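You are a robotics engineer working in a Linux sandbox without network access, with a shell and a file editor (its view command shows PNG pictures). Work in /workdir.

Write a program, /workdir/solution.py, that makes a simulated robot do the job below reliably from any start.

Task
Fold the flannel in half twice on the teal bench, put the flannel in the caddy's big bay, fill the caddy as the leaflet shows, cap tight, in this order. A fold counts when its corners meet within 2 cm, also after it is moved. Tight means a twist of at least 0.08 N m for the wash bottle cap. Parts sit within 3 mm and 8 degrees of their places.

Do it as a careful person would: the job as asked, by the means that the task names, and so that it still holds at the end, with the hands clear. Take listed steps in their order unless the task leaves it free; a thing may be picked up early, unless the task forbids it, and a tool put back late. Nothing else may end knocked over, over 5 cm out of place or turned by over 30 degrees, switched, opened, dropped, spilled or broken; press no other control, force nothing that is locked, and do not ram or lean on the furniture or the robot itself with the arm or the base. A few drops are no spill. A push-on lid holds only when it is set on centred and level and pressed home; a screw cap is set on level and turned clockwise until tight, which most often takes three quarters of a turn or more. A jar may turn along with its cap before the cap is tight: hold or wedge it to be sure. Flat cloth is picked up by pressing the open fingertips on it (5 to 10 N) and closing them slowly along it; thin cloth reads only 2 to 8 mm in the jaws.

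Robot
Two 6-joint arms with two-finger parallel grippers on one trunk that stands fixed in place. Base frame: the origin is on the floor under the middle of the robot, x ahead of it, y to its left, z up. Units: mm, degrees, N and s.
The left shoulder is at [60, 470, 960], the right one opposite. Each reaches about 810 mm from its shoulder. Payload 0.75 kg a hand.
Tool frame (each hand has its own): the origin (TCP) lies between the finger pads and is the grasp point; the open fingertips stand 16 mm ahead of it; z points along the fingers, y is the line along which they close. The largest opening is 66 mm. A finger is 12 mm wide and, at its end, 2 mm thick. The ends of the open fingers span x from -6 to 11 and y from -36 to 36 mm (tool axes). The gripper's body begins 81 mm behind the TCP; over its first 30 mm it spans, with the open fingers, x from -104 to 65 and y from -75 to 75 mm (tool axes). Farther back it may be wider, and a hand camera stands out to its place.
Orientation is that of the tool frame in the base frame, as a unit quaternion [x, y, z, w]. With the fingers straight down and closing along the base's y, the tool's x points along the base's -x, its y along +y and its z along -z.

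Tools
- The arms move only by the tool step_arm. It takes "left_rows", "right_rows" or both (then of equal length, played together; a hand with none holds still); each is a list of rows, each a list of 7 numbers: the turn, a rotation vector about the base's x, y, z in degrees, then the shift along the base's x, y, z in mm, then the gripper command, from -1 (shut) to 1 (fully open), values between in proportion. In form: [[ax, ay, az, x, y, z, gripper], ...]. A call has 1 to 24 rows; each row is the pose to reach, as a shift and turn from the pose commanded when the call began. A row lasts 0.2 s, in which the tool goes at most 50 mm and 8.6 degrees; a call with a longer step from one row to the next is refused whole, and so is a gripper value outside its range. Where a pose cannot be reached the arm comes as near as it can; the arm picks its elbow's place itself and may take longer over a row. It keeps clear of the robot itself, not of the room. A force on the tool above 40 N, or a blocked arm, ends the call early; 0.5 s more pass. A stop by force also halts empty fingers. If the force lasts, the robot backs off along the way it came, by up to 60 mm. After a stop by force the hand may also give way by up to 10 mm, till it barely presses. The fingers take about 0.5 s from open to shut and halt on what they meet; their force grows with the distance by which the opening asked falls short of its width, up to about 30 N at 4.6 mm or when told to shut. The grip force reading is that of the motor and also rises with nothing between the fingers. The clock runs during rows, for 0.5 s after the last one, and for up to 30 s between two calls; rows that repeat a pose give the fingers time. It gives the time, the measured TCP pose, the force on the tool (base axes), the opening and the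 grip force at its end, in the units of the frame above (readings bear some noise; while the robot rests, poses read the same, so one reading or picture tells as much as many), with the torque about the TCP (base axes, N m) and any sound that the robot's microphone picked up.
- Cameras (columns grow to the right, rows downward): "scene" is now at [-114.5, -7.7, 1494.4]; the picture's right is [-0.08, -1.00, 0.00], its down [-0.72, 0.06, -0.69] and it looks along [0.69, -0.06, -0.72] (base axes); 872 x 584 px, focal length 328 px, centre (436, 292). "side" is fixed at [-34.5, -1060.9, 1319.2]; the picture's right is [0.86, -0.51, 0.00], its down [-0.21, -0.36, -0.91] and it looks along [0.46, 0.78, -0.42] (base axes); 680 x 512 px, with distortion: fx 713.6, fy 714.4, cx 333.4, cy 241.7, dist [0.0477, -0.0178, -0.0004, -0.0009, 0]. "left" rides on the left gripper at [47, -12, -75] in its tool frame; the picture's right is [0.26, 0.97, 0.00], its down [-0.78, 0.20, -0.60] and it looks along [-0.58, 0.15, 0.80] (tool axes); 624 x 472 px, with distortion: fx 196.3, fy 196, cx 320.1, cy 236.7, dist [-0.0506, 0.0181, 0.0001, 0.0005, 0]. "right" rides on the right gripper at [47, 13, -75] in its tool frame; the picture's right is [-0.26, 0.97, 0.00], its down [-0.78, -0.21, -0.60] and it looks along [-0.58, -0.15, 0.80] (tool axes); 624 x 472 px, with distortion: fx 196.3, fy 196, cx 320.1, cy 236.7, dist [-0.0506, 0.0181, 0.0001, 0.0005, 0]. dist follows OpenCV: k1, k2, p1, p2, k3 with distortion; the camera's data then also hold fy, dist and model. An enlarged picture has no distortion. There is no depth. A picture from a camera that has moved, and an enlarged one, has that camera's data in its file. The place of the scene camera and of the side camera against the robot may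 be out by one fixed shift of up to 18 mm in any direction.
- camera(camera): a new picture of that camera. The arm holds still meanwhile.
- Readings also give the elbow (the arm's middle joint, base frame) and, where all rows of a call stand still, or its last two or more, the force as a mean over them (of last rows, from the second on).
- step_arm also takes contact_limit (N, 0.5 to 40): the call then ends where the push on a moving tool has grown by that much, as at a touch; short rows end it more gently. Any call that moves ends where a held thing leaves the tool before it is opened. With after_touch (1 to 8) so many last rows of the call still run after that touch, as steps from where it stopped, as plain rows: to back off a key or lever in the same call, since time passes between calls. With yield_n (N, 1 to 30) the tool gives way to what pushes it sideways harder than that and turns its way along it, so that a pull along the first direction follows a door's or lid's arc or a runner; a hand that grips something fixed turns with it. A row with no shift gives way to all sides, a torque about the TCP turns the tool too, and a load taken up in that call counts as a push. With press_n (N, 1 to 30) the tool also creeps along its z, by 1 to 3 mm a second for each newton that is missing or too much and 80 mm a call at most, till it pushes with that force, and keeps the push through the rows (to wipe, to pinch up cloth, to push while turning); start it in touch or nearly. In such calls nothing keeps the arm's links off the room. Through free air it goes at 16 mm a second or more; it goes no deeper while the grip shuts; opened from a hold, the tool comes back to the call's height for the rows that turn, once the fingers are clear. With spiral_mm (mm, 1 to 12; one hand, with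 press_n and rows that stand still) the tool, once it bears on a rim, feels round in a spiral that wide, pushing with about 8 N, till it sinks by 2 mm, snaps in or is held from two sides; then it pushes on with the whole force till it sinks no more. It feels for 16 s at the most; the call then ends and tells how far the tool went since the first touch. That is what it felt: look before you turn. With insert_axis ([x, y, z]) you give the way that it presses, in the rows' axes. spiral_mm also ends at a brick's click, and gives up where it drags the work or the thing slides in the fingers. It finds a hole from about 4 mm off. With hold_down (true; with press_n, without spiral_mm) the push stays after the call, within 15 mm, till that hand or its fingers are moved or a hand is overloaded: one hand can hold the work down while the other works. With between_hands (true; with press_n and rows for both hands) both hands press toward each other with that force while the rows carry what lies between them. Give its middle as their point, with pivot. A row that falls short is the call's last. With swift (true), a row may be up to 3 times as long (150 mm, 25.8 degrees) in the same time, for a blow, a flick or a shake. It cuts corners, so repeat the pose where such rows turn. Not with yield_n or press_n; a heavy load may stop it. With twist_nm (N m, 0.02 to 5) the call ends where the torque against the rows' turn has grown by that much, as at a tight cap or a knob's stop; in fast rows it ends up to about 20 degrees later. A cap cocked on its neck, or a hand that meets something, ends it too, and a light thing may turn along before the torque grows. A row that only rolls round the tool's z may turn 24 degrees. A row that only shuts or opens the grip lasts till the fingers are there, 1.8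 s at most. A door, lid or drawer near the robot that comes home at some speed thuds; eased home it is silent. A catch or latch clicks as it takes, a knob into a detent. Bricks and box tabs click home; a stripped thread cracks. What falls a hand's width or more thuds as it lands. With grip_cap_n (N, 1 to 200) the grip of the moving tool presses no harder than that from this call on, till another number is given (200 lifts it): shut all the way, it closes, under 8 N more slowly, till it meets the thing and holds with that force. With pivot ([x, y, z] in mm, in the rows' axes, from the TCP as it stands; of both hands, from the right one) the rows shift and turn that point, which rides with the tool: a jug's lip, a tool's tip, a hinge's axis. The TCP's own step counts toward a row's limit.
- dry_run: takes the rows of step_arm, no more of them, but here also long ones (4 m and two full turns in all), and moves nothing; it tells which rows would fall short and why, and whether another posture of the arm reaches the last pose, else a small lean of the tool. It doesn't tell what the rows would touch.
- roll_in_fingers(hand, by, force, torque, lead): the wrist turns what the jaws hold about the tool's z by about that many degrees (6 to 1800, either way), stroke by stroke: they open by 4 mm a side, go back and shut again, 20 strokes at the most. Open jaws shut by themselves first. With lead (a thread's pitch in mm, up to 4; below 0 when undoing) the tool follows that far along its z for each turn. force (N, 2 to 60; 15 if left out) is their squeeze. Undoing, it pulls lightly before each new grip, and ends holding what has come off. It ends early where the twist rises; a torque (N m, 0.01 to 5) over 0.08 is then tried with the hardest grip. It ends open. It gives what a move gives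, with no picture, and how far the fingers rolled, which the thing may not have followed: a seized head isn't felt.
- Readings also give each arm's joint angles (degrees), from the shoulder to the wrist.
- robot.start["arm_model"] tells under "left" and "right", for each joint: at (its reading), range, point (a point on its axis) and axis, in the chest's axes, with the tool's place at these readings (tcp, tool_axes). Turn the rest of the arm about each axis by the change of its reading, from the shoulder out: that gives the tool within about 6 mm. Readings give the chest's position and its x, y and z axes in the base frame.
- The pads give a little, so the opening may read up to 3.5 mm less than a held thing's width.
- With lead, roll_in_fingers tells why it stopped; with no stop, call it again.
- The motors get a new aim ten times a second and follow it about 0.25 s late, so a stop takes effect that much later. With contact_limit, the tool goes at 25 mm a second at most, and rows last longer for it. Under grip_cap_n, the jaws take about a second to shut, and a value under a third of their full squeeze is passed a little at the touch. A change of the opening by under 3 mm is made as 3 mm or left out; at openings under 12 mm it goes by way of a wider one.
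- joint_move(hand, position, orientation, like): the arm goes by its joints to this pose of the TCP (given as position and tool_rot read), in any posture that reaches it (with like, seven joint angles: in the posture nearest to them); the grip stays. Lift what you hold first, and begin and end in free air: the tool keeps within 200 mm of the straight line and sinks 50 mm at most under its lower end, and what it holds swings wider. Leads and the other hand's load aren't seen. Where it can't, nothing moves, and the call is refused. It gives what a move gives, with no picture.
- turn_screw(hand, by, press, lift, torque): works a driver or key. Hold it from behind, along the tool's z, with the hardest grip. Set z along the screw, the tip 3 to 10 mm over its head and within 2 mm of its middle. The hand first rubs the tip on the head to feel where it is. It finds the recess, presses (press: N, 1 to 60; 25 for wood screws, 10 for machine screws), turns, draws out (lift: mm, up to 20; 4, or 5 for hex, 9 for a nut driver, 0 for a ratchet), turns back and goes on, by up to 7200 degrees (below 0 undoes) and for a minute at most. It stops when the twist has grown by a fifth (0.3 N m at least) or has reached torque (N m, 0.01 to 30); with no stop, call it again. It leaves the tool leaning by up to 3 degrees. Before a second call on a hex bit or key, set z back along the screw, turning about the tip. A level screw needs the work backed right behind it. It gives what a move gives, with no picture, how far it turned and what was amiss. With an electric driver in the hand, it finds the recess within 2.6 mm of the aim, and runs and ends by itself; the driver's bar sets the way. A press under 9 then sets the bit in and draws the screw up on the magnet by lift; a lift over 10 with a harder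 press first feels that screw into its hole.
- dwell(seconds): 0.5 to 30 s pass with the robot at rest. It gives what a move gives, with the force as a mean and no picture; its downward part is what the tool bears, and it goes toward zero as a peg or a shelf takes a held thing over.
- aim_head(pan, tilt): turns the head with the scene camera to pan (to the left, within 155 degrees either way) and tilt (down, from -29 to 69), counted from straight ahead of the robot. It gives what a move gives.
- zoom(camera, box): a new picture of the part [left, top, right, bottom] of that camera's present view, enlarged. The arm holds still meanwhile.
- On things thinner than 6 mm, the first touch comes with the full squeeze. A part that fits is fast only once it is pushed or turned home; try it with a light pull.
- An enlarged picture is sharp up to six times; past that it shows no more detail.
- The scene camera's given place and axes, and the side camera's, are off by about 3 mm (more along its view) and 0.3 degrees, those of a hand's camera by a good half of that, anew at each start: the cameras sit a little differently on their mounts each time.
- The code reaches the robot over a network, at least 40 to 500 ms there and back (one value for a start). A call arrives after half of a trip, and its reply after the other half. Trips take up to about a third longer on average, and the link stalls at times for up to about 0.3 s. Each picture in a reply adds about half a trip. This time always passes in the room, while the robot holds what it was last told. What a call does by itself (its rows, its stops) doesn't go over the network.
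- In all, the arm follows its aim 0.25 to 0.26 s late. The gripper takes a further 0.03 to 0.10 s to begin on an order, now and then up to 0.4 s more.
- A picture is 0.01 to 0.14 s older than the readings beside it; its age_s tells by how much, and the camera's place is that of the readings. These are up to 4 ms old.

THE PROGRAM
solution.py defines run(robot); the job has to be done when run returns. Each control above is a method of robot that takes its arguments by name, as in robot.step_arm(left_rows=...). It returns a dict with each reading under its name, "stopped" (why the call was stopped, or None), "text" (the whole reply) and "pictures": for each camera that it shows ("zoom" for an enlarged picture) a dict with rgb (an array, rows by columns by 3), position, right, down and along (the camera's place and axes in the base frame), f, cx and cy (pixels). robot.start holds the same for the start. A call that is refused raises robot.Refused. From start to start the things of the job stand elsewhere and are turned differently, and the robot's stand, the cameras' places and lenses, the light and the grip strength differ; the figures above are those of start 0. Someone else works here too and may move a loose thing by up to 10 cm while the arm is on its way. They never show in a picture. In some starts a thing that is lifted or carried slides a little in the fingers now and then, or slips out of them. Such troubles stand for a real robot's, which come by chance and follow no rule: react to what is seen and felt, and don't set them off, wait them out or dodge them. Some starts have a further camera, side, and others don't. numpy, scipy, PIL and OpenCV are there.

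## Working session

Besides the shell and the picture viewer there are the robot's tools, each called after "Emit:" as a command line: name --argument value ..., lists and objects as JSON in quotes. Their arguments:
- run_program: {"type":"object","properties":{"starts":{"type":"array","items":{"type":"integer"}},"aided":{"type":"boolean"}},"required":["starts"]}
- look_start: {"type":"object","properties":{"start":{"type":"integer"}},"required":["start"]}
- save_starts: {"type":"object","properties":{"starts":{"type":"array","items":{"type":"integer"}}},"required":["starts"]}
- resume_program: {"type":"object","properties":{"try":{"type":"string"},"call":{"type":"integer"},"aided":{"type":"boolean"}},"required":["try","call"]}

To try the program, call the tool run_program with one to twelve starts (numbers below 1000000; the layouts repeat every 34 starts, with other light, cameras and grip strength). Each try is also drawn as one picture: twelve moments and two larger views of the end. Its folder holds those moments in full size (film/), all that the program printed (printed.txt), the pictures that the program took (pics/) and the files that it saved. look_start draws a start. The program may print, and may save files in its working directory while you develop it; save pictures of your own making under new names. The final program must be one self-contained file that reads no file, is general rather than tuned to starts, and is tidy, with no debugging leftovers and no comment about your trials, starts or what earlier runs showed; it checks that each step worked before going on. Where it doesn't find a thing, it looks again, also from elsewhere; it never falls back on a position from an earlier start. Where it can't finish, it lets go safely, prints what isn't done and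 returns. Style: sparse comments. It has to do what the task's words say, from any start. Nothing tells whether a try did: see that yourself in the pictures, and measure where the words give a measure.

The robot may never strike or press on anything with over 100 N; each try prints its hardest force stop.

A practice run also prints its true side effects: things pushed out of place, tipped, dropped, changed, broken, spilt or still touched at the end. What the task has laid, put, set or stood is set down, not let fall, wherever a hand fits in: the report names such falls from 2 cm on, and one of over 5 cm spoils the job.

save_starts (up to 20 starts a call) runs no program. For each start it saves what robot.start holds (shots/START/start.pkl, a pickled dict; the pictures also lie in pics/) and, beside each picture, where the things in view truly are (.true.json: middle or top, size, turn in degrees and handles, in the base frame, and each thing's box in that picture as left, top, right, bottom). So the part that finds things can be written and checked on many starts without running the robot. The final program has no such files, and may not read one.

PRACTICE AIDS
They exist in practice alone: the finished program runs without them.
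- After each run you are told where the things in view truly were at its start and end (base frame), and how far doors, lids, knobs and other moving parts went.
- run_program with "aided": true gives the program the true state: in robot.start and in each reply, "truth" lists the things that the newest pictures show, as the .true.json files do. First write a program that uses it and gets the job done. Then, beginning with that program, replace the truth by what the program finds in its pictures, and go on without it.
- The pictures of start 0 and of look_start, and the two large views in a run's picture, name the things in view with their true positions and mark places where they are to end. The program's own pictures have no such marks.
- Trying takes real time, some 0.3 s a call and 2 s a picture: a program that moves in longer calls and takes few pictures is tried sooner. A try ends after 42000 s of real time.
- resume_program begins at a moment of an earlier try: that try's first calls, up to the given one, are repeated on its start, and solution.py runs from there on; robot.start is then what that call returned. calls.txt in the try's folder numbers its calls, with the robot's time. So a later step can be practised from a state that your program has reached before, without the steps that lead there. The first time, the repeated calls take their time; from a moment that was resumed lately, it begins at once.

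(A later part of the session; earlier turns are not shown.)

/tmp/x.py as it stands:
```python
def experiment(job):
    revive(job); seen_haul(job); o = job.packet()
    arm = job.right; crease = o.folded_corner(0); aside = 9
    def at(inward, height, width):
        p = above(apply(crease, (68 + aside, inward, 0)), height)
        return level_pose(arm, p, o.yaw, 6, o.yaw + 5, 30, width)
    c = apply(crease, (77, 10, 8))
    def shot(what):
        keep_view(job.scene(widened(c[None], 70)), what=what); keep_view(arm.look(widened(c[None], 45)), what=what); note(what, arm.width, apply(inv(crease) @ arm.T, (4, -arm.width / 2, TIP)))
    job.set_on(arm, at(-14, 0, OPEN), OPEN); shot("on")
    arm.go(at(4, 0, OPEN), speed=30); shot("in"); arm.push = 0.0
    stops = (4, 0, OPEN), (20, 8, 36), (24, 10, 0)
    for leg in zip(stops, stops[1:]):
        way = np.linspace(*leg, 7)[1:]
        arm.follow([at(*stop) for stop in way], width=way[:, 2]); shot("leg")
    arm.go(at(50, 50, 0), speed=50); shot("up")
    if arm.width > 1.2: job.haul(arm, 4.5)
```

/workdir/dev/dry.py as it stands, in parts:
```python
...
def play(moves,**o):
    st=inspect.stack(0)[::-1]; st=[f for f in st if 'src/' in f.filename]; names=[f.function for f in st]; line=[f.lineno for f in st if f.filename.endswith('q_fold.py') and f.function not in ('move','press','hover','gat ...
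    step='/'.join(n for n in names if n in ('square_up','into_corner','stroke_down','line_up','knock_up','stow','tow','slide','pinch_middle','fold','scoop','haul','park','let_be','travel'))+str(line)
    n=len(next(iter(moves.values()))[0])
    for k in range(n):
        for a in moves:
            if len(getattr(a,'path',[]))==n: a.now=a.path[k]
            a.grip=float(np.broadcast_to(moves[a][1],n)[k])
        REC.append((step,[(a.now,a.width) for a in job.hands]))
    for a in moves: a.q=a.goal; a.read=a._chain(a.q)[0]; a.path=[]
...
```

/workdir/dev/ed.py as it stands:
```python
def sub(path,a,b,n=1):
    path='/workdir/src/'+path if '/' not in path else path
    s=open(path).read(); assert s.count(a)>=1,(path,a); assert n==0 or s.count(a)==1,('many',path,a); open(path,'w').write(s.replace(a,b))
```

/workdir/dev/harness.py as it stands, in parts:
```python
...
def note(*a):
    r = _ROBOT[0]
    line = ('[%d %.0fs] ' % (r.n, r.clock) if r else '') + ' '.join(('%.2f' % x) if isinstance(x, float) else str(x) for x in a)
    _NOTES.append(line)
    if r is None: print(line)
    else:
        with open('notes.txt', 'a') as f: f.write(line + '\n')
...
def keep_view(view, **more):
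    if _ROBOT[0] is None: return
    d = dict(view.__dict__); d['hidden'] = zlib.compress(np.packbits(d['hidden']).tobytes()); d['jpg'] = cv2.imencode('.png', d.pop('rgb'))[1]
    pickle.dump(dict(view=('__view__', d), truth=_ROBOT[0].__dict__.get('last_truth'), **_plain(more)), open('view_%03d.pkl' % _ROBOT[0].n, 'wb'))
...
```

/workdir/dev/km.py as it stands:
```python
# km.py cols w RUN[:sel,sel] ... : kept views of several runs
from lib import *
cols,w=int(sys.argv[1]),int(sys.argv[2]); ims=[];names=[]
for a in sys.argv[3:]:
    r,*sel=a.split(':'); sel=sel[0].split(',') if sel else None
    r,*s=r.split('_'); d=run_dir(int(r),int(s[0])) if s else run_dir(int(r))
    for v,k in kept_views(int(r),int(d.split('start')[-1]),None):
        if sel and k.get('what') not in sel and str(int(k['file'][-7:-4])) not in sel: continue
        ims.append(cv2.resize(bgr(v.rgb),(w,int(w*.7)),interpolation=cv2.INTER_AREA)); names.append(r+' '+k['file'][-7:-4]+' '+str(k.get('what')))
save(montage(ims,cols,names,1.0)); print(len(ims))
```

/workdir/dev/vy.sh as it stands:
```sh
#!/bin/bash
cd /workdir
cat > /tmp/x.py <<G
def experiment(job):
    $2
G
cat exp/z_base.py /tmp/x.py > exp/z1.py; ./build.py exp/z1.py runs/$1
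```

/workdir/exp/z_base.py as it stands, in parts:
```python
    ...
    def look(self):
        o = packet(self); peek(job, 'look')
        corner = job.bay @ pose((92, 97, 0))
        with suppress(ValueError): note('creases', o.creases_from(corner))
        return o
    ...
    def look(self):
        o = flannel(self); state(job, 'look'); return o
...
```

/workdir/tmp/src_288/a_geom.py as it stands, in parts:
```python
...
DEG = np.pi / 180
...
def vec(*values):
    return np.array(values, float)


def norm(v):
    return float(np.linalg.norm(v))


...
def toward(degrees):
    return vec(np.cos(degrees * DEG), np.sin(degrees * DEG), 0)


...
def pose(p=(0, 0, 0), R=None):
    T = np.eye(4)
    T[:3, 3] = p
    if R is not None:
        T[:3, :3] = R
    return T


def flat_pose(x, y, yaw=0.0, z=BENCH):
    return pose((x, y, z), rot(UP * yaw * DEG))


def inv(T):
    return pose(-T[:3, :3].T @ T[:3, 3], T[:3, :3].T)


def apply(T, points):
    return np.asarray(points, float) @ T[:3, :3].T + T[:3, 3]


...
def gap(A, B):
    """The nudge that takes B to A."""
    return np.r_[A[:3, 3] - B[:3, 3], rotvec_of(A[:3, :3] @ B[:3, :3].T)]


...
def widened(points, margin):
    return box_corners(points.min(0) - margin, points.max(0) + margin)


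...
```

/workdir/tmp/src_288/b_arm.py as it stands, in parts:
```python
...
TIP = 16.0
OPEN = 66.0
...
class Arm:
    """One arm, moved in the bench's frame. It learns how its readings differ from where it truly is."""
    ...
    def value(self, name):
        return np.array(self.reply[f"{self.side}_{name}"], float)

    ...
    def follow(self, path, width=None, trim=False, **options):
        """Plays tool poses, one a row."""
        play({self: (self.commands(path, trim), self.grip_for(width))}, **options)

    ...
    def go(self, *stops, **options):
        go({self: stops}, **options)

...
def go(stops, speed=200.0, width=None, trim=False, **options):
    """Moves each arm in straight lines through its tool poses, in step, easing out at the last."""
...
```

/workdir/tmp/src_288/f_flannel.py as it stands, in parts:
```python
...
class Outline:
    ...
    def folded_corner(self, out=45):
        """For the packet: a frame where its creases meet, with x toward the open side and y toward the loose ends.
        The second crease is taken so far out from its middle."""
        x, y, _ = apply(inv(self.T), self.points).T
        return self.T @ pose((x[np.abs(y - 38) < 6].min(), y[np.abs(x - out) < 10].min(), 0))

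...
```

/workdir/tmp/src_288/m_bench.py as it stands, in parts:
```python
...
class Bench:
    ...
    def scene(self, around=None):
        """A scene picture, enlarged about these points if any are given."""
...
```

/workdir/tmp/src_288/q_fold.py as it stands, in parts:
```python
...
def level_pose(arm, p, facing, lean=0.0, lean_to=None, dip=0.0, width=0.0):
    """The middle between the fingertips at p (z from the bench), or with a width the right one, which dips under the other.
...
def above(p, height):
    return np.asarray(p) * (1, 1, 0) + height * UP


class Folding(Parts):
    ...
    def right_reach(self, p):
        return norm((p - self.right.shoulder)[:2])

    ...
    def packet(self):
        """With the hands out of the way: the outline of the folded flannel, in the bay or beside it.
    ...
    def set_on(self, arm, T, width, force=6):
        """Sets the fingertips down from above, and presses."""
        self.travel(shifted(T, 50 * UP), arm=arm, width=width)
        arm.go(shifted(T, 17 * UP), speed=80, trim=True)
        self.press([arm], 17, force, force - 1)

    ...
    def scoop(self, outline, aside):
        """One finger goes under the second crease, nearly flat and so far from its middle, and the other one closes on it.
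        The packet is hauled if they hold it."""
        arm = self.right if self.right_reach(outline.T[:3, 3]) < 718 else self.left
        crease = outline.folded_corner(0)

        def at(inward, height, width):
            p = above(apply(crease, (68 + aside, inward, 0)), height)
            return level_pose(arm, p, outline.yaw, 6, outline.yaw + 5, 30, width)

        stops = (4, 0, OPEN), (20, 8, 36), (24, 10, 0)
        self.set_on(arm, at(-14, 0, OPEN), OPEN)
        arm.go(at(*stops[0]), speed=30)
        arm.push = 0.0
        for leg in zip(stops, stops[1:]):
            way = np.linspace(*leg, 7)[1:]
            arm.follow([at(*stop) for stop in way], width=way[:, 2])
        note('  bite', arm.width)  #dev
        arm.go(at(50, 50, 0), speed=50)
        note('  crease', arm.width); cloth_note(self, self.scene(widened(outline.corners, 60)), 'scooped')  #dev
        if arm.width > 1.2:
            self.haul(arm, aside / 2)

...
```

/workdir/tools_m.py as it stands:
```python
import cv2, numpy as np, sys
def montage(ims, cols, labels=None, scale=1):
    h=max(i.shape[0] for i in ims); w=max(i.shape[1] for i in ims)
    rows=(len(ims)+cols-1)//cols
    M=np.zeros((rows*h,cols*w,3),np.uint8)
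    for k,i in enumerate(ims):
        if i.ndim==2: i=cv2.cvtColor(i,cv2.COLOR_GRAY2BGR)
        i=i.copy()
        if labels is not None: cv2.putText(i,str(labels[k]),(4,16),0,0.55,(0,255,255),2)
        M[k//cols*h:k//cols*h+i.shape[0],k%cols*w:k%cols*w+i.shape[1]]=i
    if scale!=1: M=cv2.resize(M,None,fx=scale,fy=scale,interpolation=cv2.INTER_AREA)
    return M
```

Emit:
resume_program --try "288_start1117" --call 213 --aided true

```text
start 1117: the program ran to its end; ended at 534 s after 40 calls; force stops 0; side effects: none; picture: runs/291_start1117/film.png
truly, at the start (base frame, mm): flannel middle [504.0, 295.0, 741.0], its own corners [[400.0, 491.0, 741.0], [312.0, 202.0, 741.0], [600.0, 107.0, 741.0], [689.0, 396.0, 743.0]], 100% lying open; teal bench top [620.0, 80.0, 740.0], turned -90.0 degrees; caddy's big bay top [551.0, -70.0, 748.0], turned -90.0 degrees; velvet record brush middle [423.0, -326.0, 758.0], turned -174.0 degrees; record wash bottle middle [437.0, -256.0, 780.0], turned 109.0 degrees; record weight middle [337.0, -250.0, 758.0], turned -115.0 degrees; spindle adapter middle [545.0, -431.0, 749.0], turned 11.0 degrees; spindle adapter middle [527.0, -244.0, 749.0], turned -9.0 degrees; stylus brush middle [650.0, -312.0, 760.0], turned -111.0 degrees; wash bottle cap middle [413.0, -438.0, 749.0], turned -100.0 degrees; record care caddy middle [485.0, -70.0, 761.0], turned -90.0 degrees; brush stand middle [595.0, -235.0, 749.0], turned 180.0 degrees
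truly, at the end (base frame, mm): flannel middle [537.0, -78.0, 753.0], its own corners [[609.0, -7.0, 749.0], [596.0, 4.0, 752.0], [592.0, 4.0, 750.0], [589.0, 3.0, 749.0]], 27% lying open; teal bench top [620.0, 80.0, 740.0], turned -90.0 degrees; caddy's big bay top [551.0, -70.0, 748.0], turned -90.0 degrees; velvet record brush middle [423.0, -326.0, 758.0], turned -174.0 degrees; record wash bottle middle [437.0, -256.0, 780.0], turned 109.0 degrees; record weight middle [337.0, -250.0, 758.0], turned -115.0 degrees; spindle adapter middle [545.0, -431.0, 749.0], turned 11.0 degrees; spindle adapter middle [527.0, -244.0, 749.0], turned -9.0 degrees; stylus brush middle [650.0, -312.0, 760.0], turned -111.0 degrees; wash bottle cap middle [413.0, -438.0, 749.0], turned -100.0 degrees; record care caddy middle [485.0, -70.0, 761.0], turned -90.0 degrees; brush stand middle [595.0, -235.0, 749.0], turned 180.0 degrees; leaflet middle [826.0, -43.0, 873.0], turned -82.0 degrees
```

```bash
cd /workdir; cut -c1-220 runs/291_start1117/notes.txt | tail -22; cd dev; python3 km.py 4 440 291:on,in,leg,up,packet
```

```text
[46 504s] leg 36.00 [78.74 17.75 13.39]
[49 507s] leg 3.60 [79.62 22.55 19.27]
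[52 510s] up 3.60 [77.62 46.8  52.88]
[53 510s] CORN scooped [[438, 254, 1], [415, 252, 1], [419, 267, 1], [421, 269, 2]] top 76.00 max 23
[53 510s] w right 3.60
[56 516s] CORN y150 [[558, 160, 1], [535, 165, 1], [542, 171, 2], [546, 171, 4]] top 116.00 max 24
[56 516s] w right 3.60
[58 518s] CORN y125 [[595, 128, 1], [572, 135, 1], [580, 141, 2], [583, 140, 4]] top 116.00 max 24
[58 518s] w right 3.60
[60 520s] CORN y95 [[627, 87, 1], [607, 100, 1], [614, 102, 2], [617, 101, 3]] top 117.00 max 24
[60 520s] w right 3.60
[62 522s] CORN y50 [[626, 71, 1], [606, 82, 1], [610, 84, 2], [614, 82, 4]] top 102.00 max 23
[62 522s] w right 3.60
[64 525s] CORN y0 [[619, 18, 9], [598, 26, 24], [601, 27, 27], [605, 26, 29]] top 88.00 max 27
[64 525s] w right 3.60
[66 528s] CORN y-46 [[609, -1, 9], [589, 8, 9], [591, 9, 10], [596, 9, 12]] top 59.00 max 22
[66 528s] w right 3.60
[68 530s] CORN y-60 [[609, -7, 9], [589, 3, 9], [592, 4, 10], [596, 4, 12]] top 49.00 max 22
[68 530s] w right 4.30
[71 534s] CORN done [[609, -7, 9], [589, 3, 9], [592, 4, 10], [596, 4, 12]] top 37.00 max 22
[71 534s] w right 28.30
[71 534s] END wall 98.52 cpu 2.08
11
```

View /workdir/tmp/a.png

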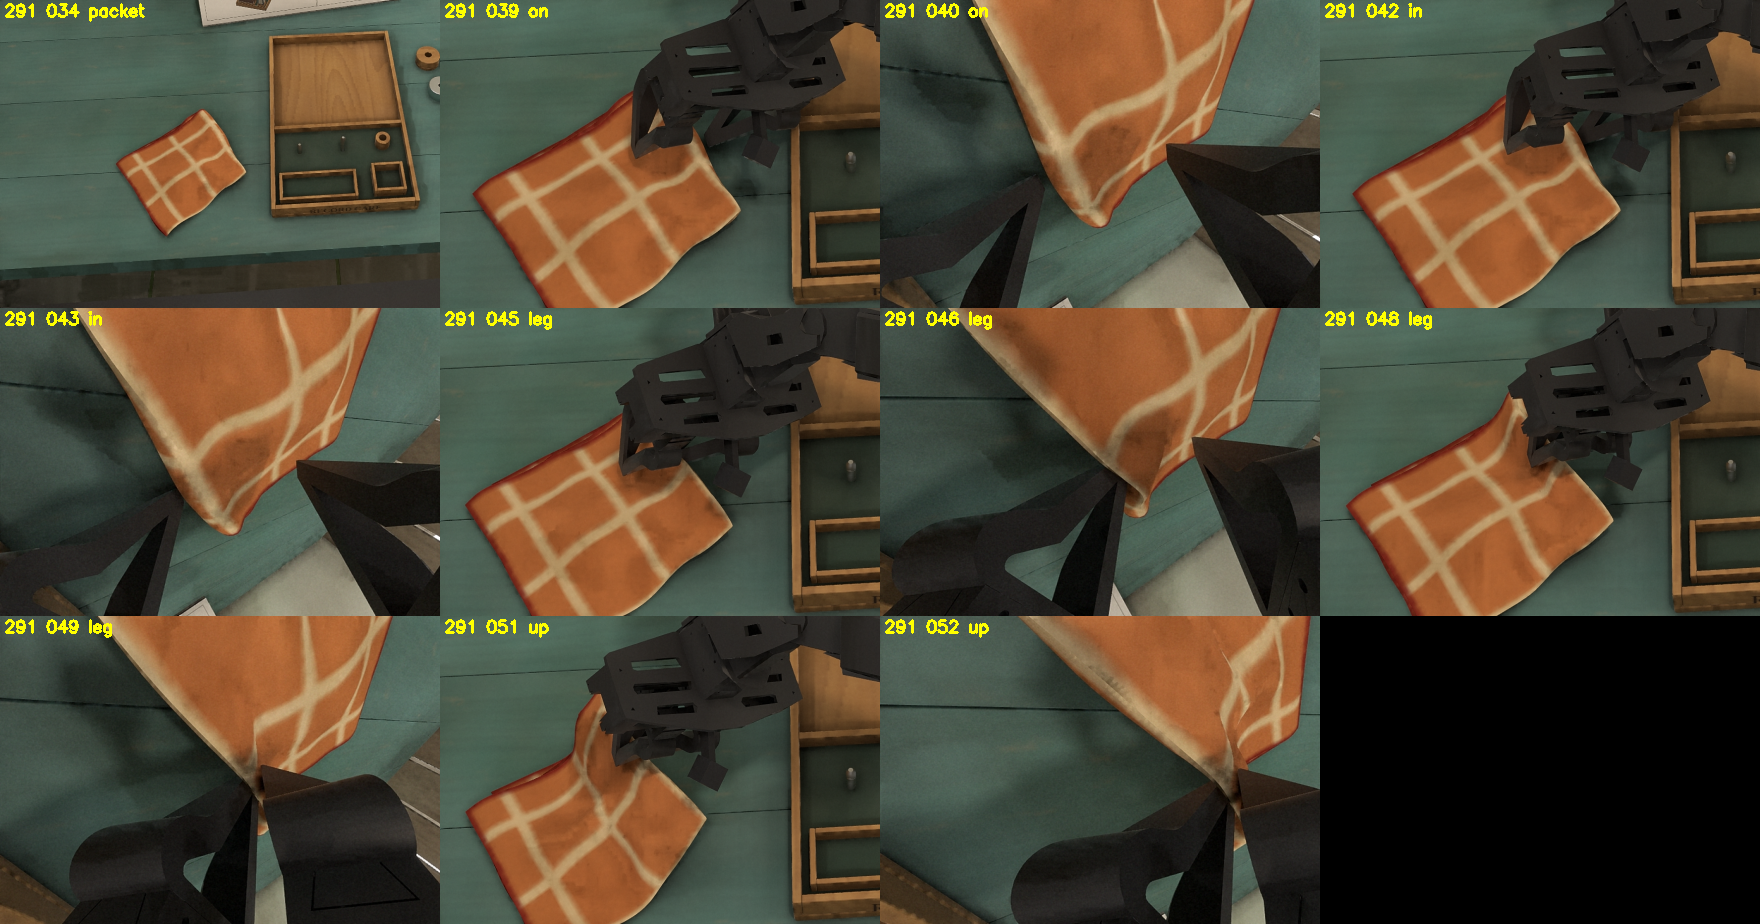

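```bash
cd /workdir; grep "press\| on \| in " runs/291_start1117/notes.txt | cut -c1-200; grep -n "def tip_height" -A4 dev/harness.py; cat >> exp/z_base.py <<'G'
def seen_scoop(job, arm, aside, pics=True):
    o = job.packet(); crease = o.folded_corner(0)
    def at(inward, height, width):
        p = above(apply(crease, (68 + aside, inward, 0)), height)
        return level_pose(arm, p, o.yaw, 6, o.yaw + 5, 30, width)
    c = apply(crease, (77, 10, 8))
    def shot(what):
        if pics: keep_view(job.scene(widened(c[None] + vec(0, -40, 30), 110)), what=what); keep_view(arm.look(widened(c[None], 45)), what=what)
        note(what, arm.width, apply(inv(crease) @ arm.T, (4, -arm.width / 2, TIP)), gap(arm.T, arm.aim) / vec(1, 1, 1, DEG, DEG, DEG), np.degrees(arm.q).round(), arm.value('wrist_force'))
    note('limits', np.degrees(arm.limits).round().tolist())
    job.set_on(arm, at(-14, 0, OPEN), OPEN); shot("on")
    arm.go(at(4, 0, OPEN), speed=30); shot("in"); arm.push = 0.0
    stops = (4, 0, OPEN), (20, 8, 36), (24, 10, 0)
    for leg in zip(stops, stops[1:]):
        way = np.linspace(*leg, 7)[1:]
        arm.follow([at(*stop) for stop in way], width=way[:, 2]); shot("leg")
    arm.go(at(50, 50, 0), speed=50); shot("up")
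G
dev/vy.sh 289_start1117/ck_cal.pkl 'revive(job); seen_scoop(job, job.left, 9)'
```

```text
[37 498s]   press [('right', '-0.7 push 6.0 f 4.3', array([ -7.2, -10. ]))]
[38 499s]   press [('right', '-0.9 push 7.7 f 5.7', array([ -8.3, -11.4]))]
[40 499s] on 66.00 [ 76.79 -17.95   1.31]
[43 502s] in 65.80 [ 82.03 -14.82   1.55]
82:def tip_height(arm):
83-    return min(apply(arm.T, (x, y * arm.width / 2, TIP))[2] for x in (-2, 10) for y in (-1, 1)) - BENCH
84-def cloth_note(job, view, what, **more):
85-    keep_view(view, what=what, **more)
86-    f = true_thing(job.robot, 'flannel'); c = true_thing(job.robot, 'record care caddy')
resume at call 31
2628 lines
```

Emit:
resume_program --try "288_start1117" --call 213 --aided true

```text
start 1117: the program ran to its end; ended at 516 s after 23 calls; force stops 0; side effects: none; picture: runs/292_start1117/film.png
truly, at the start (base frame, mm): flannel middle [504.0, 295.0, 741.0], its own corners [[400.0, 491.0, 741.0], [312.0, 202.0, 741.0], [600.0, 107.0, 741.0], [689.0, 396.0, 743.0]], 100% lying open; teal bench top [620.0, 80.0, 740.0], turned -90.0 degrees; caddy's big bay top [551.0, -70.0, 748.0], turned -90.0 degrees; velvet record brush middle [423.0, -326.0, 758.0], turned -174.0 degrees; record wash bottle middle [437.0, -256.0, 780.0], turned 109.0 degrees; record weight middle [337.0, -250.0, 758.0], turned -115.0 degrees; spindle adapter middle [545.0, -431.0, 749.0], turned 11.0 degrees; spindle adapter middle [527.0, -244.0, 749.0], turned -9.0 degrees; stylus brush middle [650.0, -312.0, 760.0], turned -111.0 degrees; wash bottle cap middle [413.0, -438.0, 749.0], turned -100.0 degrees; record care caddy middle [485.0, -70.0, 761.0], turned -90.0 degrees; brush stand middle [595.0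, -235.0, 749.0], turned 180.0 degrees
truly, at the end (base frame, mm): flannel middle [412.0, 162.0, 747.0], its own corners [[439.0, 251.0, 741.0], [420.0, 267.0, 742.0], [419.0, 264.0, 741.0], [416.0, 248.0, 741.0]], 27% lying open; caddy's big bay top [551.0, -71.0, 748.0], turned -90.0 degrees; velvet record brush middle [423.0, -326.0, 758.0], turned -174.0 degrees; record wash bottle middle [437.0, -256.0, 780.0], turned 109.0 degrees; record weight middle [337.0, -250.0, 758.0], turned -115.0 degrees; spindle adapter middle [545.0, -431.0, 749.0], turned 11.0 degrees; spindle adapter middle [527.0, -244.0, 749.0], turned -9.0 degrees; stylus brush middle [650.0, -312.0, 760.0], turned -111.0 degrees; wash bottle cap middle [413.0, -438.0, 749.0], turned -100.0 degrees; record care caddy middle [485.0, -71.0, 761.0], turned -90.0 degrees; brush stand middle [595.0, -235.0, 749.0], turned 180.0 degrees; leaflet middle [826.0, -43.0, 873.0], turned -82.0 degrees
```

```bash
cd /workdir; cut -c1-220 runs/292_start1117/notes.txt | tail -9; cd dev; python3 km.py 4 440 292:on,in,leg,up; cat > /tmp/t.py <<'G'
from lib import *
C={}
for c,L in (((385,-70),(7,13,24)),((435,-20),(1,12,15,21,22,26,33)),((435,-70),(0,)),((435,-120),(2,9,10,17,18,19,23,30,31,32)),((435,-170),(14,)),((485,-70),(3,4,6,11,20,29)),((485,-120),(27,)),((485,-170),(8,16,25,28)),((535,-170),(5,))):
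    for l in L: C[l]=c
R={}
for r in (246,276,286,288):
    for d in sorted(glob.glob(f'/workdir/runs/{r}_*')):
        s=int(d.split('start')[1]); calls=[l.split() for l in open(d+'/calls.txt')]
        z=[int(c[0]) for c in calls if c[3]=='zoom']; fs=sorted(glob.glob(d+'/pics/*_zoom.json'),key=lambda f:int(os.path.basename(f).split('_')[0]))
        sc=[n for n,f in zip(z,fs) if json.load(open(f))['position'][2]>1300]
        cam=max([int(c[0]) for c in calls if c[3]=='camera' and int(c[0])<200]+[100])
        sc=[n for n in sc if n>cam]; g=np.diff(sc).tolist()
        R.setdefault(C[s%34],[]).append(f'{s}:'+','.join(map(str,g[:14])))
for c in R: print(c,'  '.join(R[c]))
G
python3 - < /tmp/t.py
```

```text
[38 498s]   press [('left', '8.6 push 11.5 f 4.4', array([-0.3,  2.5]))]
[39 499s]   press [('left', '8.4 push 13.1 f 2.0', array([ 3.1, -4.9]))]
[40 500s]   press [('left', '7.8 push 17.1 f 5.0', array([ 4.3, -3.3]))]
[42 500s] on 64.60 [79.16 -7.29 11.67] [-1.52  7.96  5.76 -3.37  0.51 -0.24] [ 62.  70.  48. -54.  99.  92.] [ 4.3 -3.3  8.4]
[45 502s] in 64.80 [79.65  0.89  9.39] [ 3.75 -0.25  3.09 -3.13 -0.79  0.96] [ 62.  69.  51. -54.  99.  95.] [  7.2 -10.1  13.5]
[48 506s] leg 36.00 [77.39 17.54 14.3 ] [ 1.67 -1.54  2.44 -0.71 -0.19  0.26] [ 57.  68.  44. -39. 101.  87.] [-2.3  1.8 -1.7]
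[51 509s] leg 0.00 [74.71 23.77 23.6 ] [-2.19 -1.03  8.78 -2.11 -0.96 -1.42] [ 63.  70.  50. -56.  98.  94.] [-1.2  0.6  9.1]
[54 515s] up 0.00 [76.68 48.68 50.31] [ 0.44 -1.29 -0.29  0.04 -0.22 -0.2 ] [ 46.  62.  42. -11. 105.  81.] [-0.6 -1.3 -3.1]
[54 515s] END wall 51.20 cpu 1.69
10
(385, -70) 1078:1,17,18,1,17,17,14,11,1  1095:1,19,19,1,19,18,16,10,1  1101:1,18,20,1,18,17,14,10,1  1112:10,1,17,19,1,18,18,16,14,1
(485, -170) 1079:1,18,20,1,17,17,15,10,1  1082:19,1,19,17,15,10,1  1096:20,1,17,17,15,17,15,9,9,9,9,1  1104:18,1,19,18,15,15,1  1113:1,17,21,1,19,17,15,15,1  1116:10,1,19,18,1,19,18,14,15,1
(435, -20) 1080:29,1,19,19,1,19,19,15,10,1,6  1087:1,18,21,1,17,18,15,9,10,11,1,59  1089:23,1,20,21,1,17,20,17,11,11,1  1100:1,18,19,1,17,20,17,10,10,1,411,350,312  1103:10,1,20,20,1,19,18,16,15,17,1  1109:12,1,21,19,1,17,20,18,16,14,1  1110:12,1,20,18,18,17,17,20,1,18,18,16,16,1  1114:10,1,18,22,1,17,18,15,15,1  1121:10,1,20,20,1,18,20,15,14,1  1123:12,1,18,21,1,18,18,15,17,1
(485, -120) 1081:1,18,18,1,17,17,15,9,11,1  1115:1,17,18,1,18,18,14,15,1
(485, -70) 1083:31,1,1  1091:24,23,1,19,21,1,20,17,13,14,12,11,1  1092:1,18,18,1,17,18,17,9,1  1094:1,18,20,1,17,19,17,9,11,1  1099:1,17,18,1,18,19,13,16,9,1  1108:1,18,18,1,17,21,14,14,1  1117:12,1,21,19,1,18,20,13,15,15,1
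(435, -120) 1084:1,1  1085:1,17,20,1,17,17,15,11,1  1086:1,17,18,1,20,18,17,10,1  1090:24,29,1,20,16,17,18,17,19,1,19,17,14,9  1097:18,1,18,19,15,9,1  1098:1,20,18,1,17,21,14,10,1  1105:12,1,19,18,1,17,17,15,14,1  1106:18,1,17,18,16,14,1,16,6,6,6,6,6,5  1107:1,19,19,1,17,17,15,14,1  1111:12,1,19,18,1,18,17,14,15,11,1,28,259,112  1118:1,19,18,1,19,18,15,14,1  1119:12,1,18,19,1,21,19,14,16,1  1120:1,17,19,1,17,18,15,16,1
(435, -70) 1088:1,18,21,1,17,18,15,9,9,1  1122:12,1,19,18,1,19,20,14,15,1
(535, -170) 1093:1,19,19,1,18,18,15,10,1
(435, -170) 1102:1,17,18,1,17,17,15,14,1
```

View /workdir/tmp/a.png

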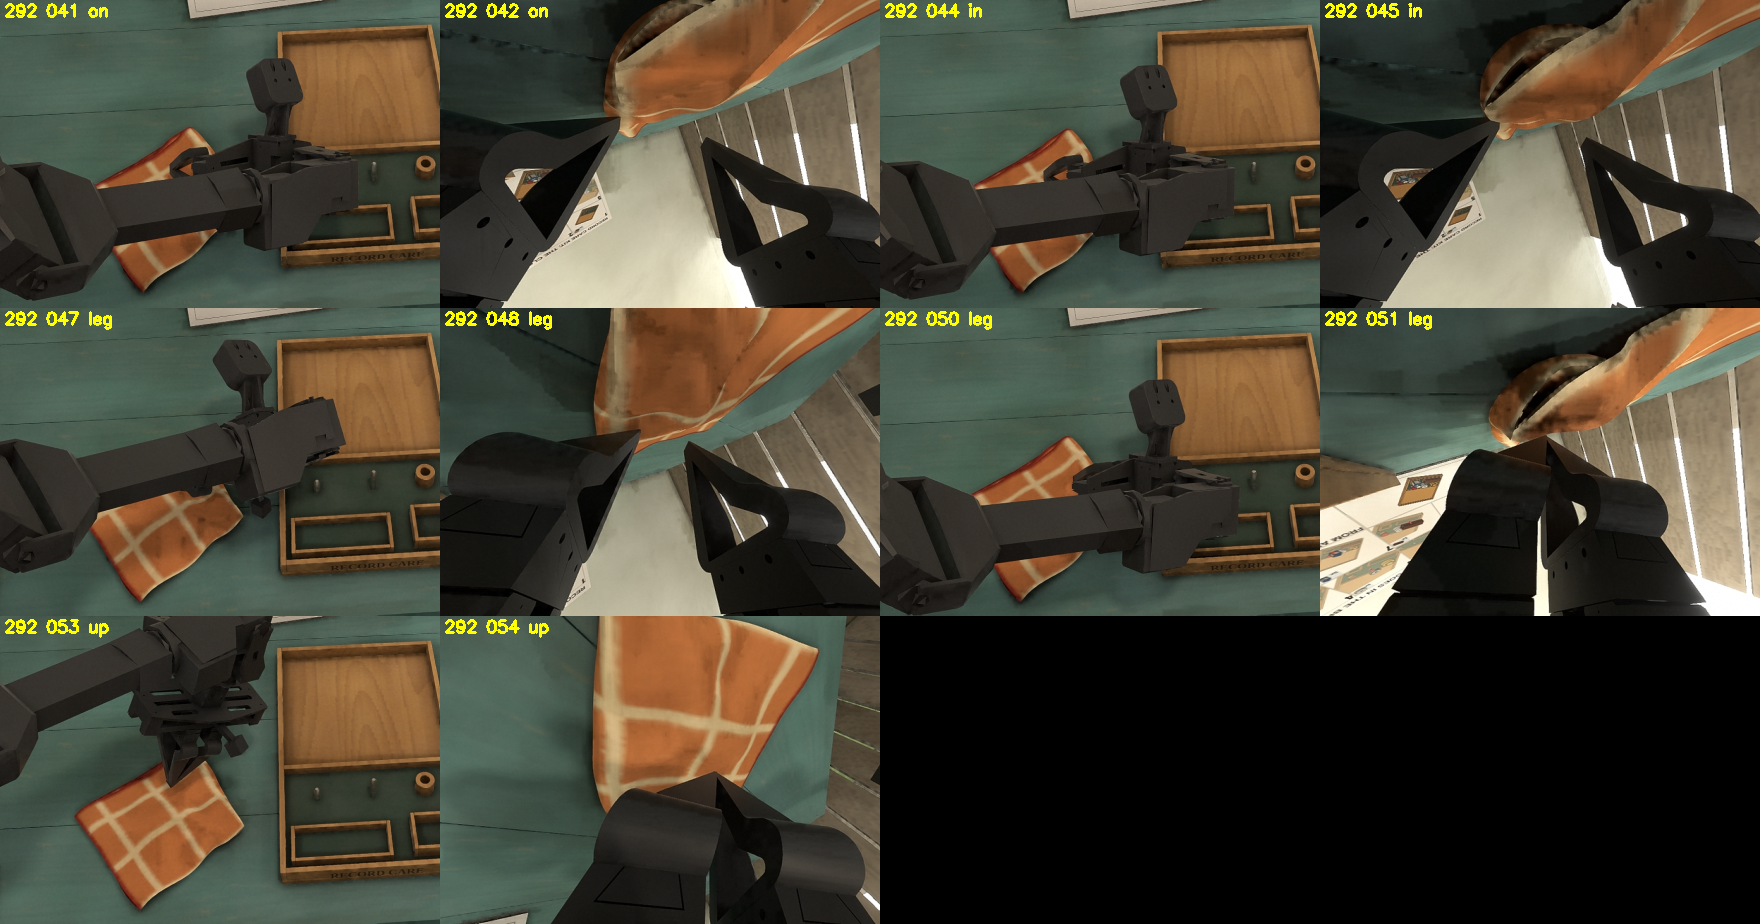

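```bash
cd /workdir/dev; grep -n "def restore" -A22 harness.py | head -40; cat > /tmp/t.py <<'G'
from lib import *
class R: pass
r=R(); r.start=shot(0)
arms=[Arm(r,'right'),Arm(r,'left')]
print([a.shoulder for a in arms])
for cx,cy in ((485,-70),(435,-20),(435,-70),(535,-170),(485,-120)):
    print(cx,cy)
    for dx,dy in ((0,0),(15,10),(15,-10),(-15,10),(-15,-10),(-30,0)):
        row=[]
        for yaw in (22,32,42):
            T=flat_pose(max(cx-85,350)+dx,cy+228+dy,yaw); crease=T@pose((-72,-74,0)); c=[]
            for arm in arms:
                L=[]
                for inward,h,w in ((-14,0,66),(4,0,66),(20,8,36),(24,10,0)):
                    p=above(apply(crease,(68,inward,0)),h)
                    P=level_pose(arm,p,yaw,6,yaw+5,30,w); L.append(np.degrees(np.arcsin(P[:3,2]@toward(yaw))))
                c.append('%2d'%max(L))
            row.append('/'.join(c))
        print('  ',dx,dy,'reach %d'%norm((T[:3,3]-arms[0].shoulder)[:2]),row)
G
python3 - < /tmp/t.py
```

```text
44:def restore(robot, st):
45-    job = Job.__new__(Job); arms = {side: Arm.__new__(Arm) for side in ('left', 'right')}
46-    def back(o):
47-        if type(o) is tuple and len(o) > 1 and isinstance(o[0], str):
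48-            if o[0] == '__arm__': return arms[o[1]]
49-            if o[0] == '__view__':
50-                v = View.__new__(View); v.__dict__.update(o[1]); v.hidden = np.zeros(v.size[::-1].astype(int), bool); return v
51-            if o[0] == '__obj__':
52-                c = globals()[o[1]]; v = c.__new__(c); v.__dict__.update(back(o[2])); return v
53-        if isinstance(o, dict): return {k: back(v) for k, v in o.items()}
54-        if type(o) in (list, tuple): return type(o)(back(v) for v in o)
55-        return o
56-    for side, a in arms.items(): a.adrift = False; a.push = 0.0; a.__dict__.update(back(st[side])); a.robot = robot; a.limits[2, 0] = 19 * DEG
57-    job.__dict__.update(back(st['job'])); job.robot = robot
58-    job.__dict__.setdefault('area', job.caddy[:3, 3].copy())
59-    if isinstance(job.leaflet, Solid): job.leaflet = inv(job.leaflet.back) @ pose((-87, 0, 0))
60-    job.__dict__.setdefault('load', None)
61-    job.__dict__.setdefault('parts', [Part(name) for name in KINDS for _ in range(2 if name == 'adapter' else 1)])
62-    job.__dict__.setdefault('pattern', None); job.hands = job.left, job.right
63-    for p in job.parts: p.__dict__.setdefault('upset', False)
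64-    return job
65-def keep(name, **things):
66-    pickle.dump(_plain(things), open('%s.pkl' % name, 'wb'))
[array([  59.9, -470. ,  960.2]), array([ 59.9, 470. , 960.2])]
485 -70
   0 0 reach 714 ['13/35', '19/59', '26/59']
   15 10 reach 730 ['19/33', '25/59', '33/59']
   15 -10 reach 712 ['13/59', '19/59', '27/59']
   -15 10 reach 716 ['13/14', '19/59', '26/59']
   -15 -10 reach 698 [' 8/38', '14/59', '20/59']
   -30 0 reach 700 [' 7/13', '13/59', '20/59']
435 -20
   0 0 reach 737 ['19/ 5', '24/ 5', '31/ 5']
   15 10 reach 752 ['26/ 5', '31/ 5', '38/ 5']
   15 -10 reach 734 ['18/ 5', '24/ 5', '30/ 5']
   -15 10 reach 740 ['19/ 5', '25/ 5', '31/ 5']
   -15 -10 reach 722 ['13/ 5', '18/ 5', '24/ 5']
   -30 0 reach 726 ['13/ 5', '19/ 5', '25/ 5']
435 -70
   0 0 reach 691 [' 5/ 5', '10/18', '16/59']
   15 10 reach 707 [' 9/ 5', '15/19', '21/59']
   15 -10 reach 689 [' 5/21', '10/59', '17/59']
   -15 10 reach 694 [' 5/ 5', '10/ 5', '16/ 5']
   -15 -10 reach 676 [' 5/ 5', ' 5/59', '12/59']
   -30 0 reach 679 [' 5/ 5', ' 5/ 5', '12/ 5']
535 -170
   0 0 reach 656 [' 5/59', ' 8/59', '15/59']
   15 10 reach 673 [' 6/59', '13/59', '20/59']
   15 -10 reach 657 [' 5/59', ' 9/59', '17/59']
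   -15 10 reach 655 [' 5/59', ' 7/59', '14/59']
   -15 -10 reach 639 [' 5/59', ' 5/59', '10/59']
   -30 0 reach 639 [' 5/59', ' 5/59', ' 9/59']
485 -120
   0 0 reach 670 [' 5/59', ' 8/59', '14/59']
   15 10 reach 686 [' 6/59', '13/59', '20/59']
   15 -10 reach 669 [' 5/59', ' 9/59', '15/59']
   -15 10 reach 671 [' 5/59', ' 7/59', '14/59']
   -15 -10 reach 654 [' 5/59', ' 5/59', '10/59']
   -30 0 reach 655 [' 5/59', ' 5/59', ' 9/59']
```

```bash
cd /workdir/dev; cat > /tmp/e.py <<'G'
from ed import sub
sub('q_fold.py', '''        arm = self.right if self.right_reach(outline.T[:3, 3]) < 718 else self.left
        crease = outline.folded_corner(0)

        def at(inward, height, width):
            p = above(apply(crease, (68 + aside, inward, 0)), height)
            return level_pose(arm, p, outline.yaw, 6, outline.yaw + 5, 30, width)

        stops = (4, 0, OPEN), (20, 8, 36), (24, 10, 0)
        self.set_on(arm, at(-14, 0, OPEN), OPEN)
''', '''        crease = outline.folded_corner(0)

        def at(inward, height, width, hand=None):
            p = above(apply(crease, (68 + aside, inward, 0)), height)
            return level_pose(hand or arm, p, outline.yaw, 6, outline.yaw + 5, 30, width)

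        first, *stops = (-14, 0, OPEN), (4, 0, OPEN), (20, 8, 36), (24, 10, 0)
        left_steeper = at(*first, self.left)[2, 2] < at(*first, self.right)[2, 2]
        arm = self.left if left_steeper and self.right_reach(outline.T[:3, 3]) > 718 else self.right
        self.set_on(arm, at(*first), OPEN)
''')
G
python3 - < /tmp/e.py; sed -i "s/p.__dict__.setdefault('upset', False)/p.__dict__.setdefault('upset', False); p.__dict__.setdefault('keel', 0)/" harness.py; cd ..; dev/vy.sh 289_start1110/ck_cal.pkl 'wake(job); fold_from_pinch(job)'
```

```text
resume at call 31
2629 lines
```

Emit:
resume_program --try "286_start1110" --call 154 --aided true

```text
start 1110: the program ran to its end; ended at 322 s after 25 calls; force stops 0; side effects: none; picture: runs/293_start1110/film.png
truly, at the start (base frame, mm): flannel middle [457.0, 353.0, 741.0], its own corners [[275.0, 479.0, 741.0], [329.0, 183.0, 741.0], [629.0, 231.0, 741.0], [575.0, 528.0, 743.0]], 100% lying open; teal bench top [570.0, 130.0, 740.0], turned -90.0 degrees; caddy's big bay top [501.0, -20.0, 748.0], turned -90.0 degrees; velvet record brush middle [435.0, -164.0, 758.0], turned -8.0 degrees; record wash bottle middle [445.0, -243.0, 780.0], turned -81.0 degrees; record weight middle [620.0, -204.0, 758.0], turned 111.0 degrees; spindle adapter middle [417.0, -315.0, 749.0], turned 29.0 degrees; spindle adapter middle [609.0, -391.0, 749.0], turned 157.0 degrees; stylus brush middle [498.0, -343.0, 760.0], turned 39.0 degrees; wash bottle cap middle [339.0, -261.0, 749.0], turned 100.0 degrees; record care caddy middle [435.0, -20.0, 761.0], turned -90.0 degrees; brush stand middle [545.0, -185.0, 749.0], turned 180.0 degrees
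truly, at the end (base frame, mm): flannel middle [350.0, 184.0, 748.0], its own corners [[297.0, 276.0, 741.0], [273.0, 248.0, 742.0], [272.0, 247.0, 741.0], [289.0, 258.0, 743.0]], 27% lying open; teal bench top [570.0, 130.0, 740.0], turned -90.0 degrees; caddy's big bay top [501.0, -20.0, 748.0], turned -90.0 degrees; velvet record brush middle [435.0, -164.0, 758.0], turned -8.0 degrees; record wash bottle middle [445.0, -243.0, 780.0], turned -81.0 degrees; record weight middle [620.0, -204.0, 758.0], turned 111.0 degrees; spindle adapter middle [417.0, -315.0, 749.0], turned 29.0 degrees; spindle adapter middle [609.0, -391.0, 749.0], turned 157.0 degrees; stylus brush middle [498.0, -343.0, 760.0], turned 39.0 degrees; wash bottle cap middle [339.0, -261.0, 749.0], turned 100.0 degrees; record care caddy middle [435.0, -20.0, 761.0], turned -90.0 degrees; leaflet middle [773.0, 115.0, 873.0], turned -85.0 degrees; brush stand middle [545.0, -185.0, 749.0], turned 180.0 degrees
```

```bash
cd /workdir; cut -c1-220 runs/293_start1110/notes.txt | tail -16; cd dev; python3 km.py 6 310 293
```

```text
[31 303s] yaw 8.50
[32 303s] CORN pinched [[507, 274, 2], [508, 260, 1], [245, 233, 1], [248, 241, 1]] top 26.00 max 265
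[32 303s]    w [3.7, 2.2] [[379.0, 225.0, 6.0], [384.0, 131.0, 5.0]]
[36 306s] CORN h60 [[479, 272, 2], [481, 258, 1], [280, 230, 1], [284, 237, 1]] top 87.00 max 203
[36 306s]    w [3.7, 2.2] [[379.0, 224.0, 65.0], [387.0, 132.0, 73.0]]
[40 308s] CORN h160 [[399, 261, 36], [393, 245, 33], [378, 226, 25], [375, 229, 32]] top 185.00 max 42
[40 308s]    w [3.7, 2.2] [[377.0, 225.0, 164.0], [384.0, 131.0, 171.0]]
[44 312s] CORN back [[264, 268, 32], [259, 252, 29], [235, 237, 21], [234, 240, 28]] top 181.00 max 44
[44 312s]    w [3.7, 2.2] [[238.0, 233.0, 159.0], [239.0, 140.0, 166.0]]
[48 315s] CORN half [[311, 271, 1], [298, 255, 1], [256, 239, 1], [258, 242, 2]] top 132.00 max 64
[48 315s]    w [3.7, 2.2] [[303.0, 235.0, 112.0], [303.0, 139.0, 116.0]]
[54 322s] CORN laid [[297, 276, 1], [289, 258, 3], [272, 247, 1], [273, 248, 2]] top 29.00 max 38
[54 322s]    w [27.9, 28.2] [[419.0, 234.0, 73.0], [422.0, 140.0, 86.0]]
[56 322s] END wall 61.84 cpu 1.25
18
```

View /workdir/tmp/a.png

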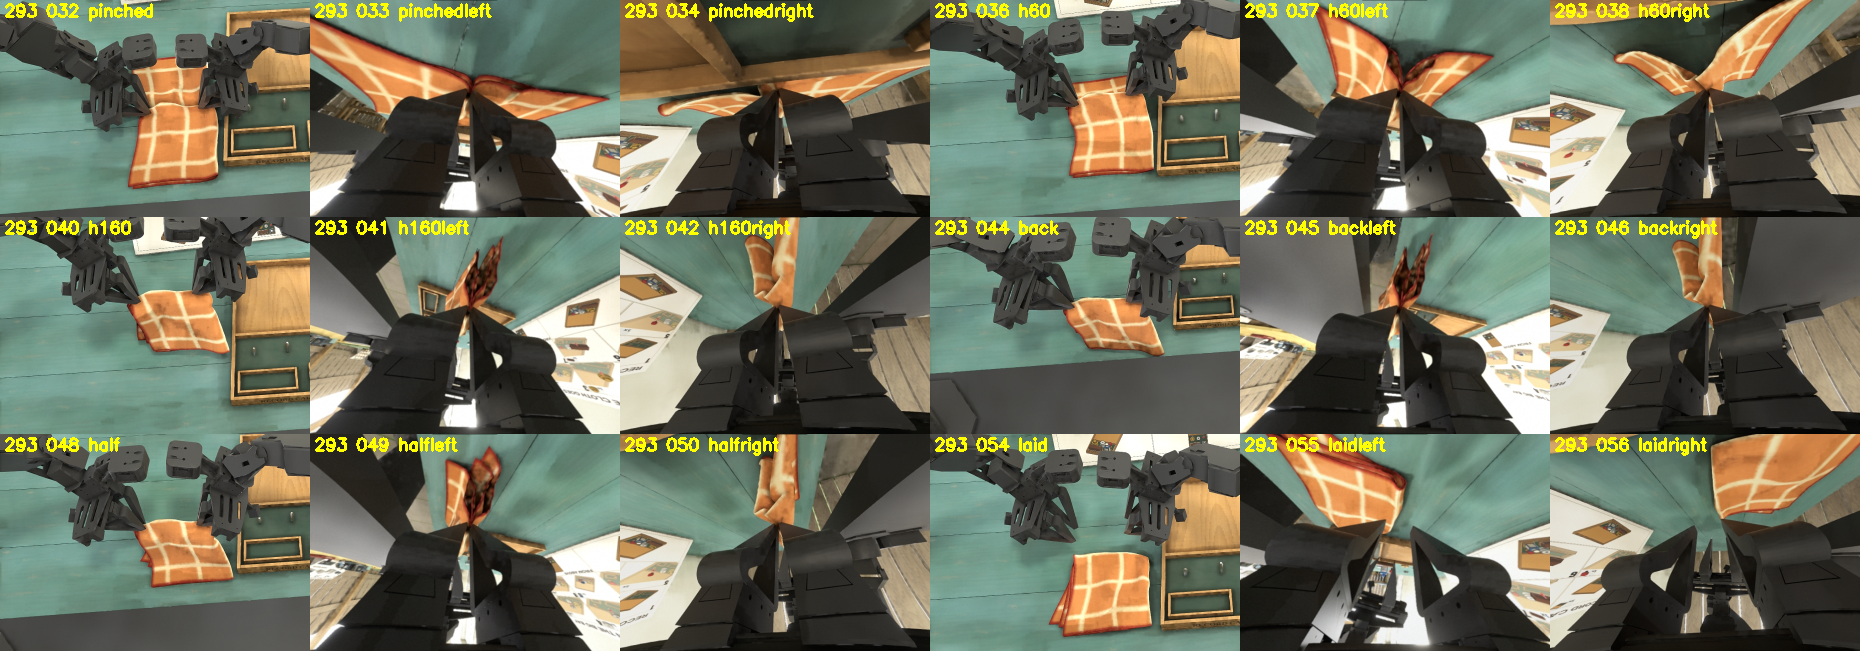

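```bash
cd /workdir/dev; cat > /tmp/e.py <<'G'
from ed import sub
sub('q_fold.py', "def at(inward, height, width, hand=None):", "def at(hand, inward, height, width):")
sub('q_fold.py', "level_pose(hand or arm, p,", "level_pose(hand, p,")
sub('q_fold.py', "at(*first, self.left)[2, 2] < at(*first, self.right)[2, 2]", "at(self.left, *first)[2, 2] < at(self.right, *first)[2, 2]")
sub('q_fold.py', "self.set_on(arm, at(*first), OPEN)", "self.set_on(arm, at(arm, *first), OPEN)")
sub('q_fold.py', "arm.go(at(*stops[0]), speed=30)", "arm.go(at(arm, *stops[0]), speed=30)")
sub('q_fold.py', "arm.follow([at(*stop) for stop in way]", "arm.follow([at(arm, *stop) for stop in way]")
sub('q_fold.py', "arm.go(at(50, 50, 0), speed=50)", "arm.go(at(arm, 50, 50, 0), speed=50)")
G
python3 - < /tmp/e.py; cd ..; ./build.py final; diff tmp/final_288.py solution.py; head -22 solution.py; tail -5 solution.py; grep -n "#" solution.py | cut -c1-170; grep -n "note(\|keep_view\|checkpoint\|open(\|pickle\|truth\|print(" solution.py; python3 - <<'G'
import ast,re
s=open('/workdir/solution.py').read(); t=ast.parse(s)
names=[n.name for n in ast.walk(t) if isinstance(n,(ast.FunctionDef,ast.ClassDef))]+[x.id for n in t.body if isinstance(n,ast.Assign) for tg in n.targets for x in ast.walk(tg) if isinstance(x,ast.Name)]
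print('unused',[n for n in set(names) if len(re.findall(r'\b'+n+r'\b',s))<2], 'longest',max(map(len,s.splitlines())))
G
rm -rf tmp/src_294; cp -r src tmp/src_294; cp solution.py tmp/final_294.py
```

```text
2264 lines
2132d2131
<         arm = self.right if self.right_reach(outline.T[:3, 3]) < 718 else self.left
2135c2134
<         def at(inward, height, width):
---
>         def at(hand, inward, height, width):
2137c2136
<             return level_pose(arm, p, outline.yaw, 6, outline.yaw + 5, 30, width)
---
>             return level_pose(hand, p, outline.yaw, 6, outline.yaw + 5, 30, width)
2139,2141c2138,2142
<         stops = (4, 0, OPEN), (20, 8, 36), (24, 10, 0)
<         self.set_on(arm, at(-14, 0, OPEN), OPEN)
<         arm.go(at(*stops[0]), speed=30)
---
>         first, *stops = (-14, 0, OPEN), (4, 0, OPEN), (20, 8, 36), (24, 10, 0)
>         left_steeper = at(self.left, *first)[2, 2] < at(self.right, *first)[2, 2]
>         arm = self.left if left_steeper and self.right_reach(outline.T[:3, 3]) > 718 else self.right
>         self.set_on(arm, at(arm, *first), OPEN)
>         arm.go(at(arm, *stops[0]), speed=30)
2145,2146c2146,2147
<             arm.follow([at(*stop) for stop in way], width=way[:, 2])
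<         arm.go(at(50, 50, 0), speed=50)
---
>             arm.follow([at(arm, *stop) for stop in way], width=way[:, 2])
>         arm.go(at(arm, 50, 50, 0), speed=50)
import copy
from contextlib import suppress

import cv2
import numpy as np
from scipy import ndimage

BENCH = 740.0
UP = np.array([0.0, 0.0, 1.0])
DEG = np.pi / 180


class Trouble(Exception):
    """A step did not work out."""


class Stopped(Trouble):
    """A move ended early: the hand met something, lost what it held, or came to the end of its reach."""


# ---------------------------------------------------------------- geometry



def run(robot):
    job = Job(robot)
    job.do(job.steps())
21:# ---------------------------------------------------------------- geometry
245:# ---------------------------------------------------------------- arms
253:# Unknowns of an arm: joint zeros, foot shift and turn, camera mount shift and turn, sag.
361:    # Seeing
417:    # Moving
579:# ---------------------------------------------------------------- fitting models to edges
581:# One finger and its carriage, as convex pieces in the tool frame, counted from its inner face.
643:                # Neighbouring edge points err together, so each counts for less.
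675:# ---------------------------------------------------------------- the caddy (its own frame, z from the bench)
805:# ---------------------------------------------------------------- the parts: shapes (z from the foot) and colours
1041:# ---------------------------------------------------------------- keeping clear
1125:# ---------------------------------------------------------------- seeing the flannel
1214:# ---------------------------------------------------------------- getting to know the bench
1323:# ---------------------------------------------------------------- the parts
1326:# The ways to hold each kind: height of the pads, width, whether it is round there, squeeze, and a cost.
1335:# Other holds for those that have come to rest the wrong way up.
1337:# The leaflet's steps: part, its place and turn in the caddy, and the height of what it has to pass over.
1402:    # Finding
1487:    # Planning
1537:    # Handling
1715:    # The cap
1781:# ---------------------------------------------------------------- folding
1783:# For so many layers: the jaws' opening when they are set on the cloth, their push, down to what opening they push,
1784:# and how far from the left and the right edge they stand.
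1786:SQUARED = 117  # from the second crease to a wall, when the ends of all layers bear against it
1833:    # Hands on the cloth
1944:            if apply(outline.T, spot + pull)[0] < self.area[0] - 205:  # too near the bench's edge
1948:    # The folds
2048:    # The folded packet
2127:    # Into the bay
2229:# ---------------------------------------------------------------- the job
2252:                print(f"Not done: {'; '.join(name for name, _ in steps[k:])} ({trouble})")
unused ['tilt_of'] longest 149
```

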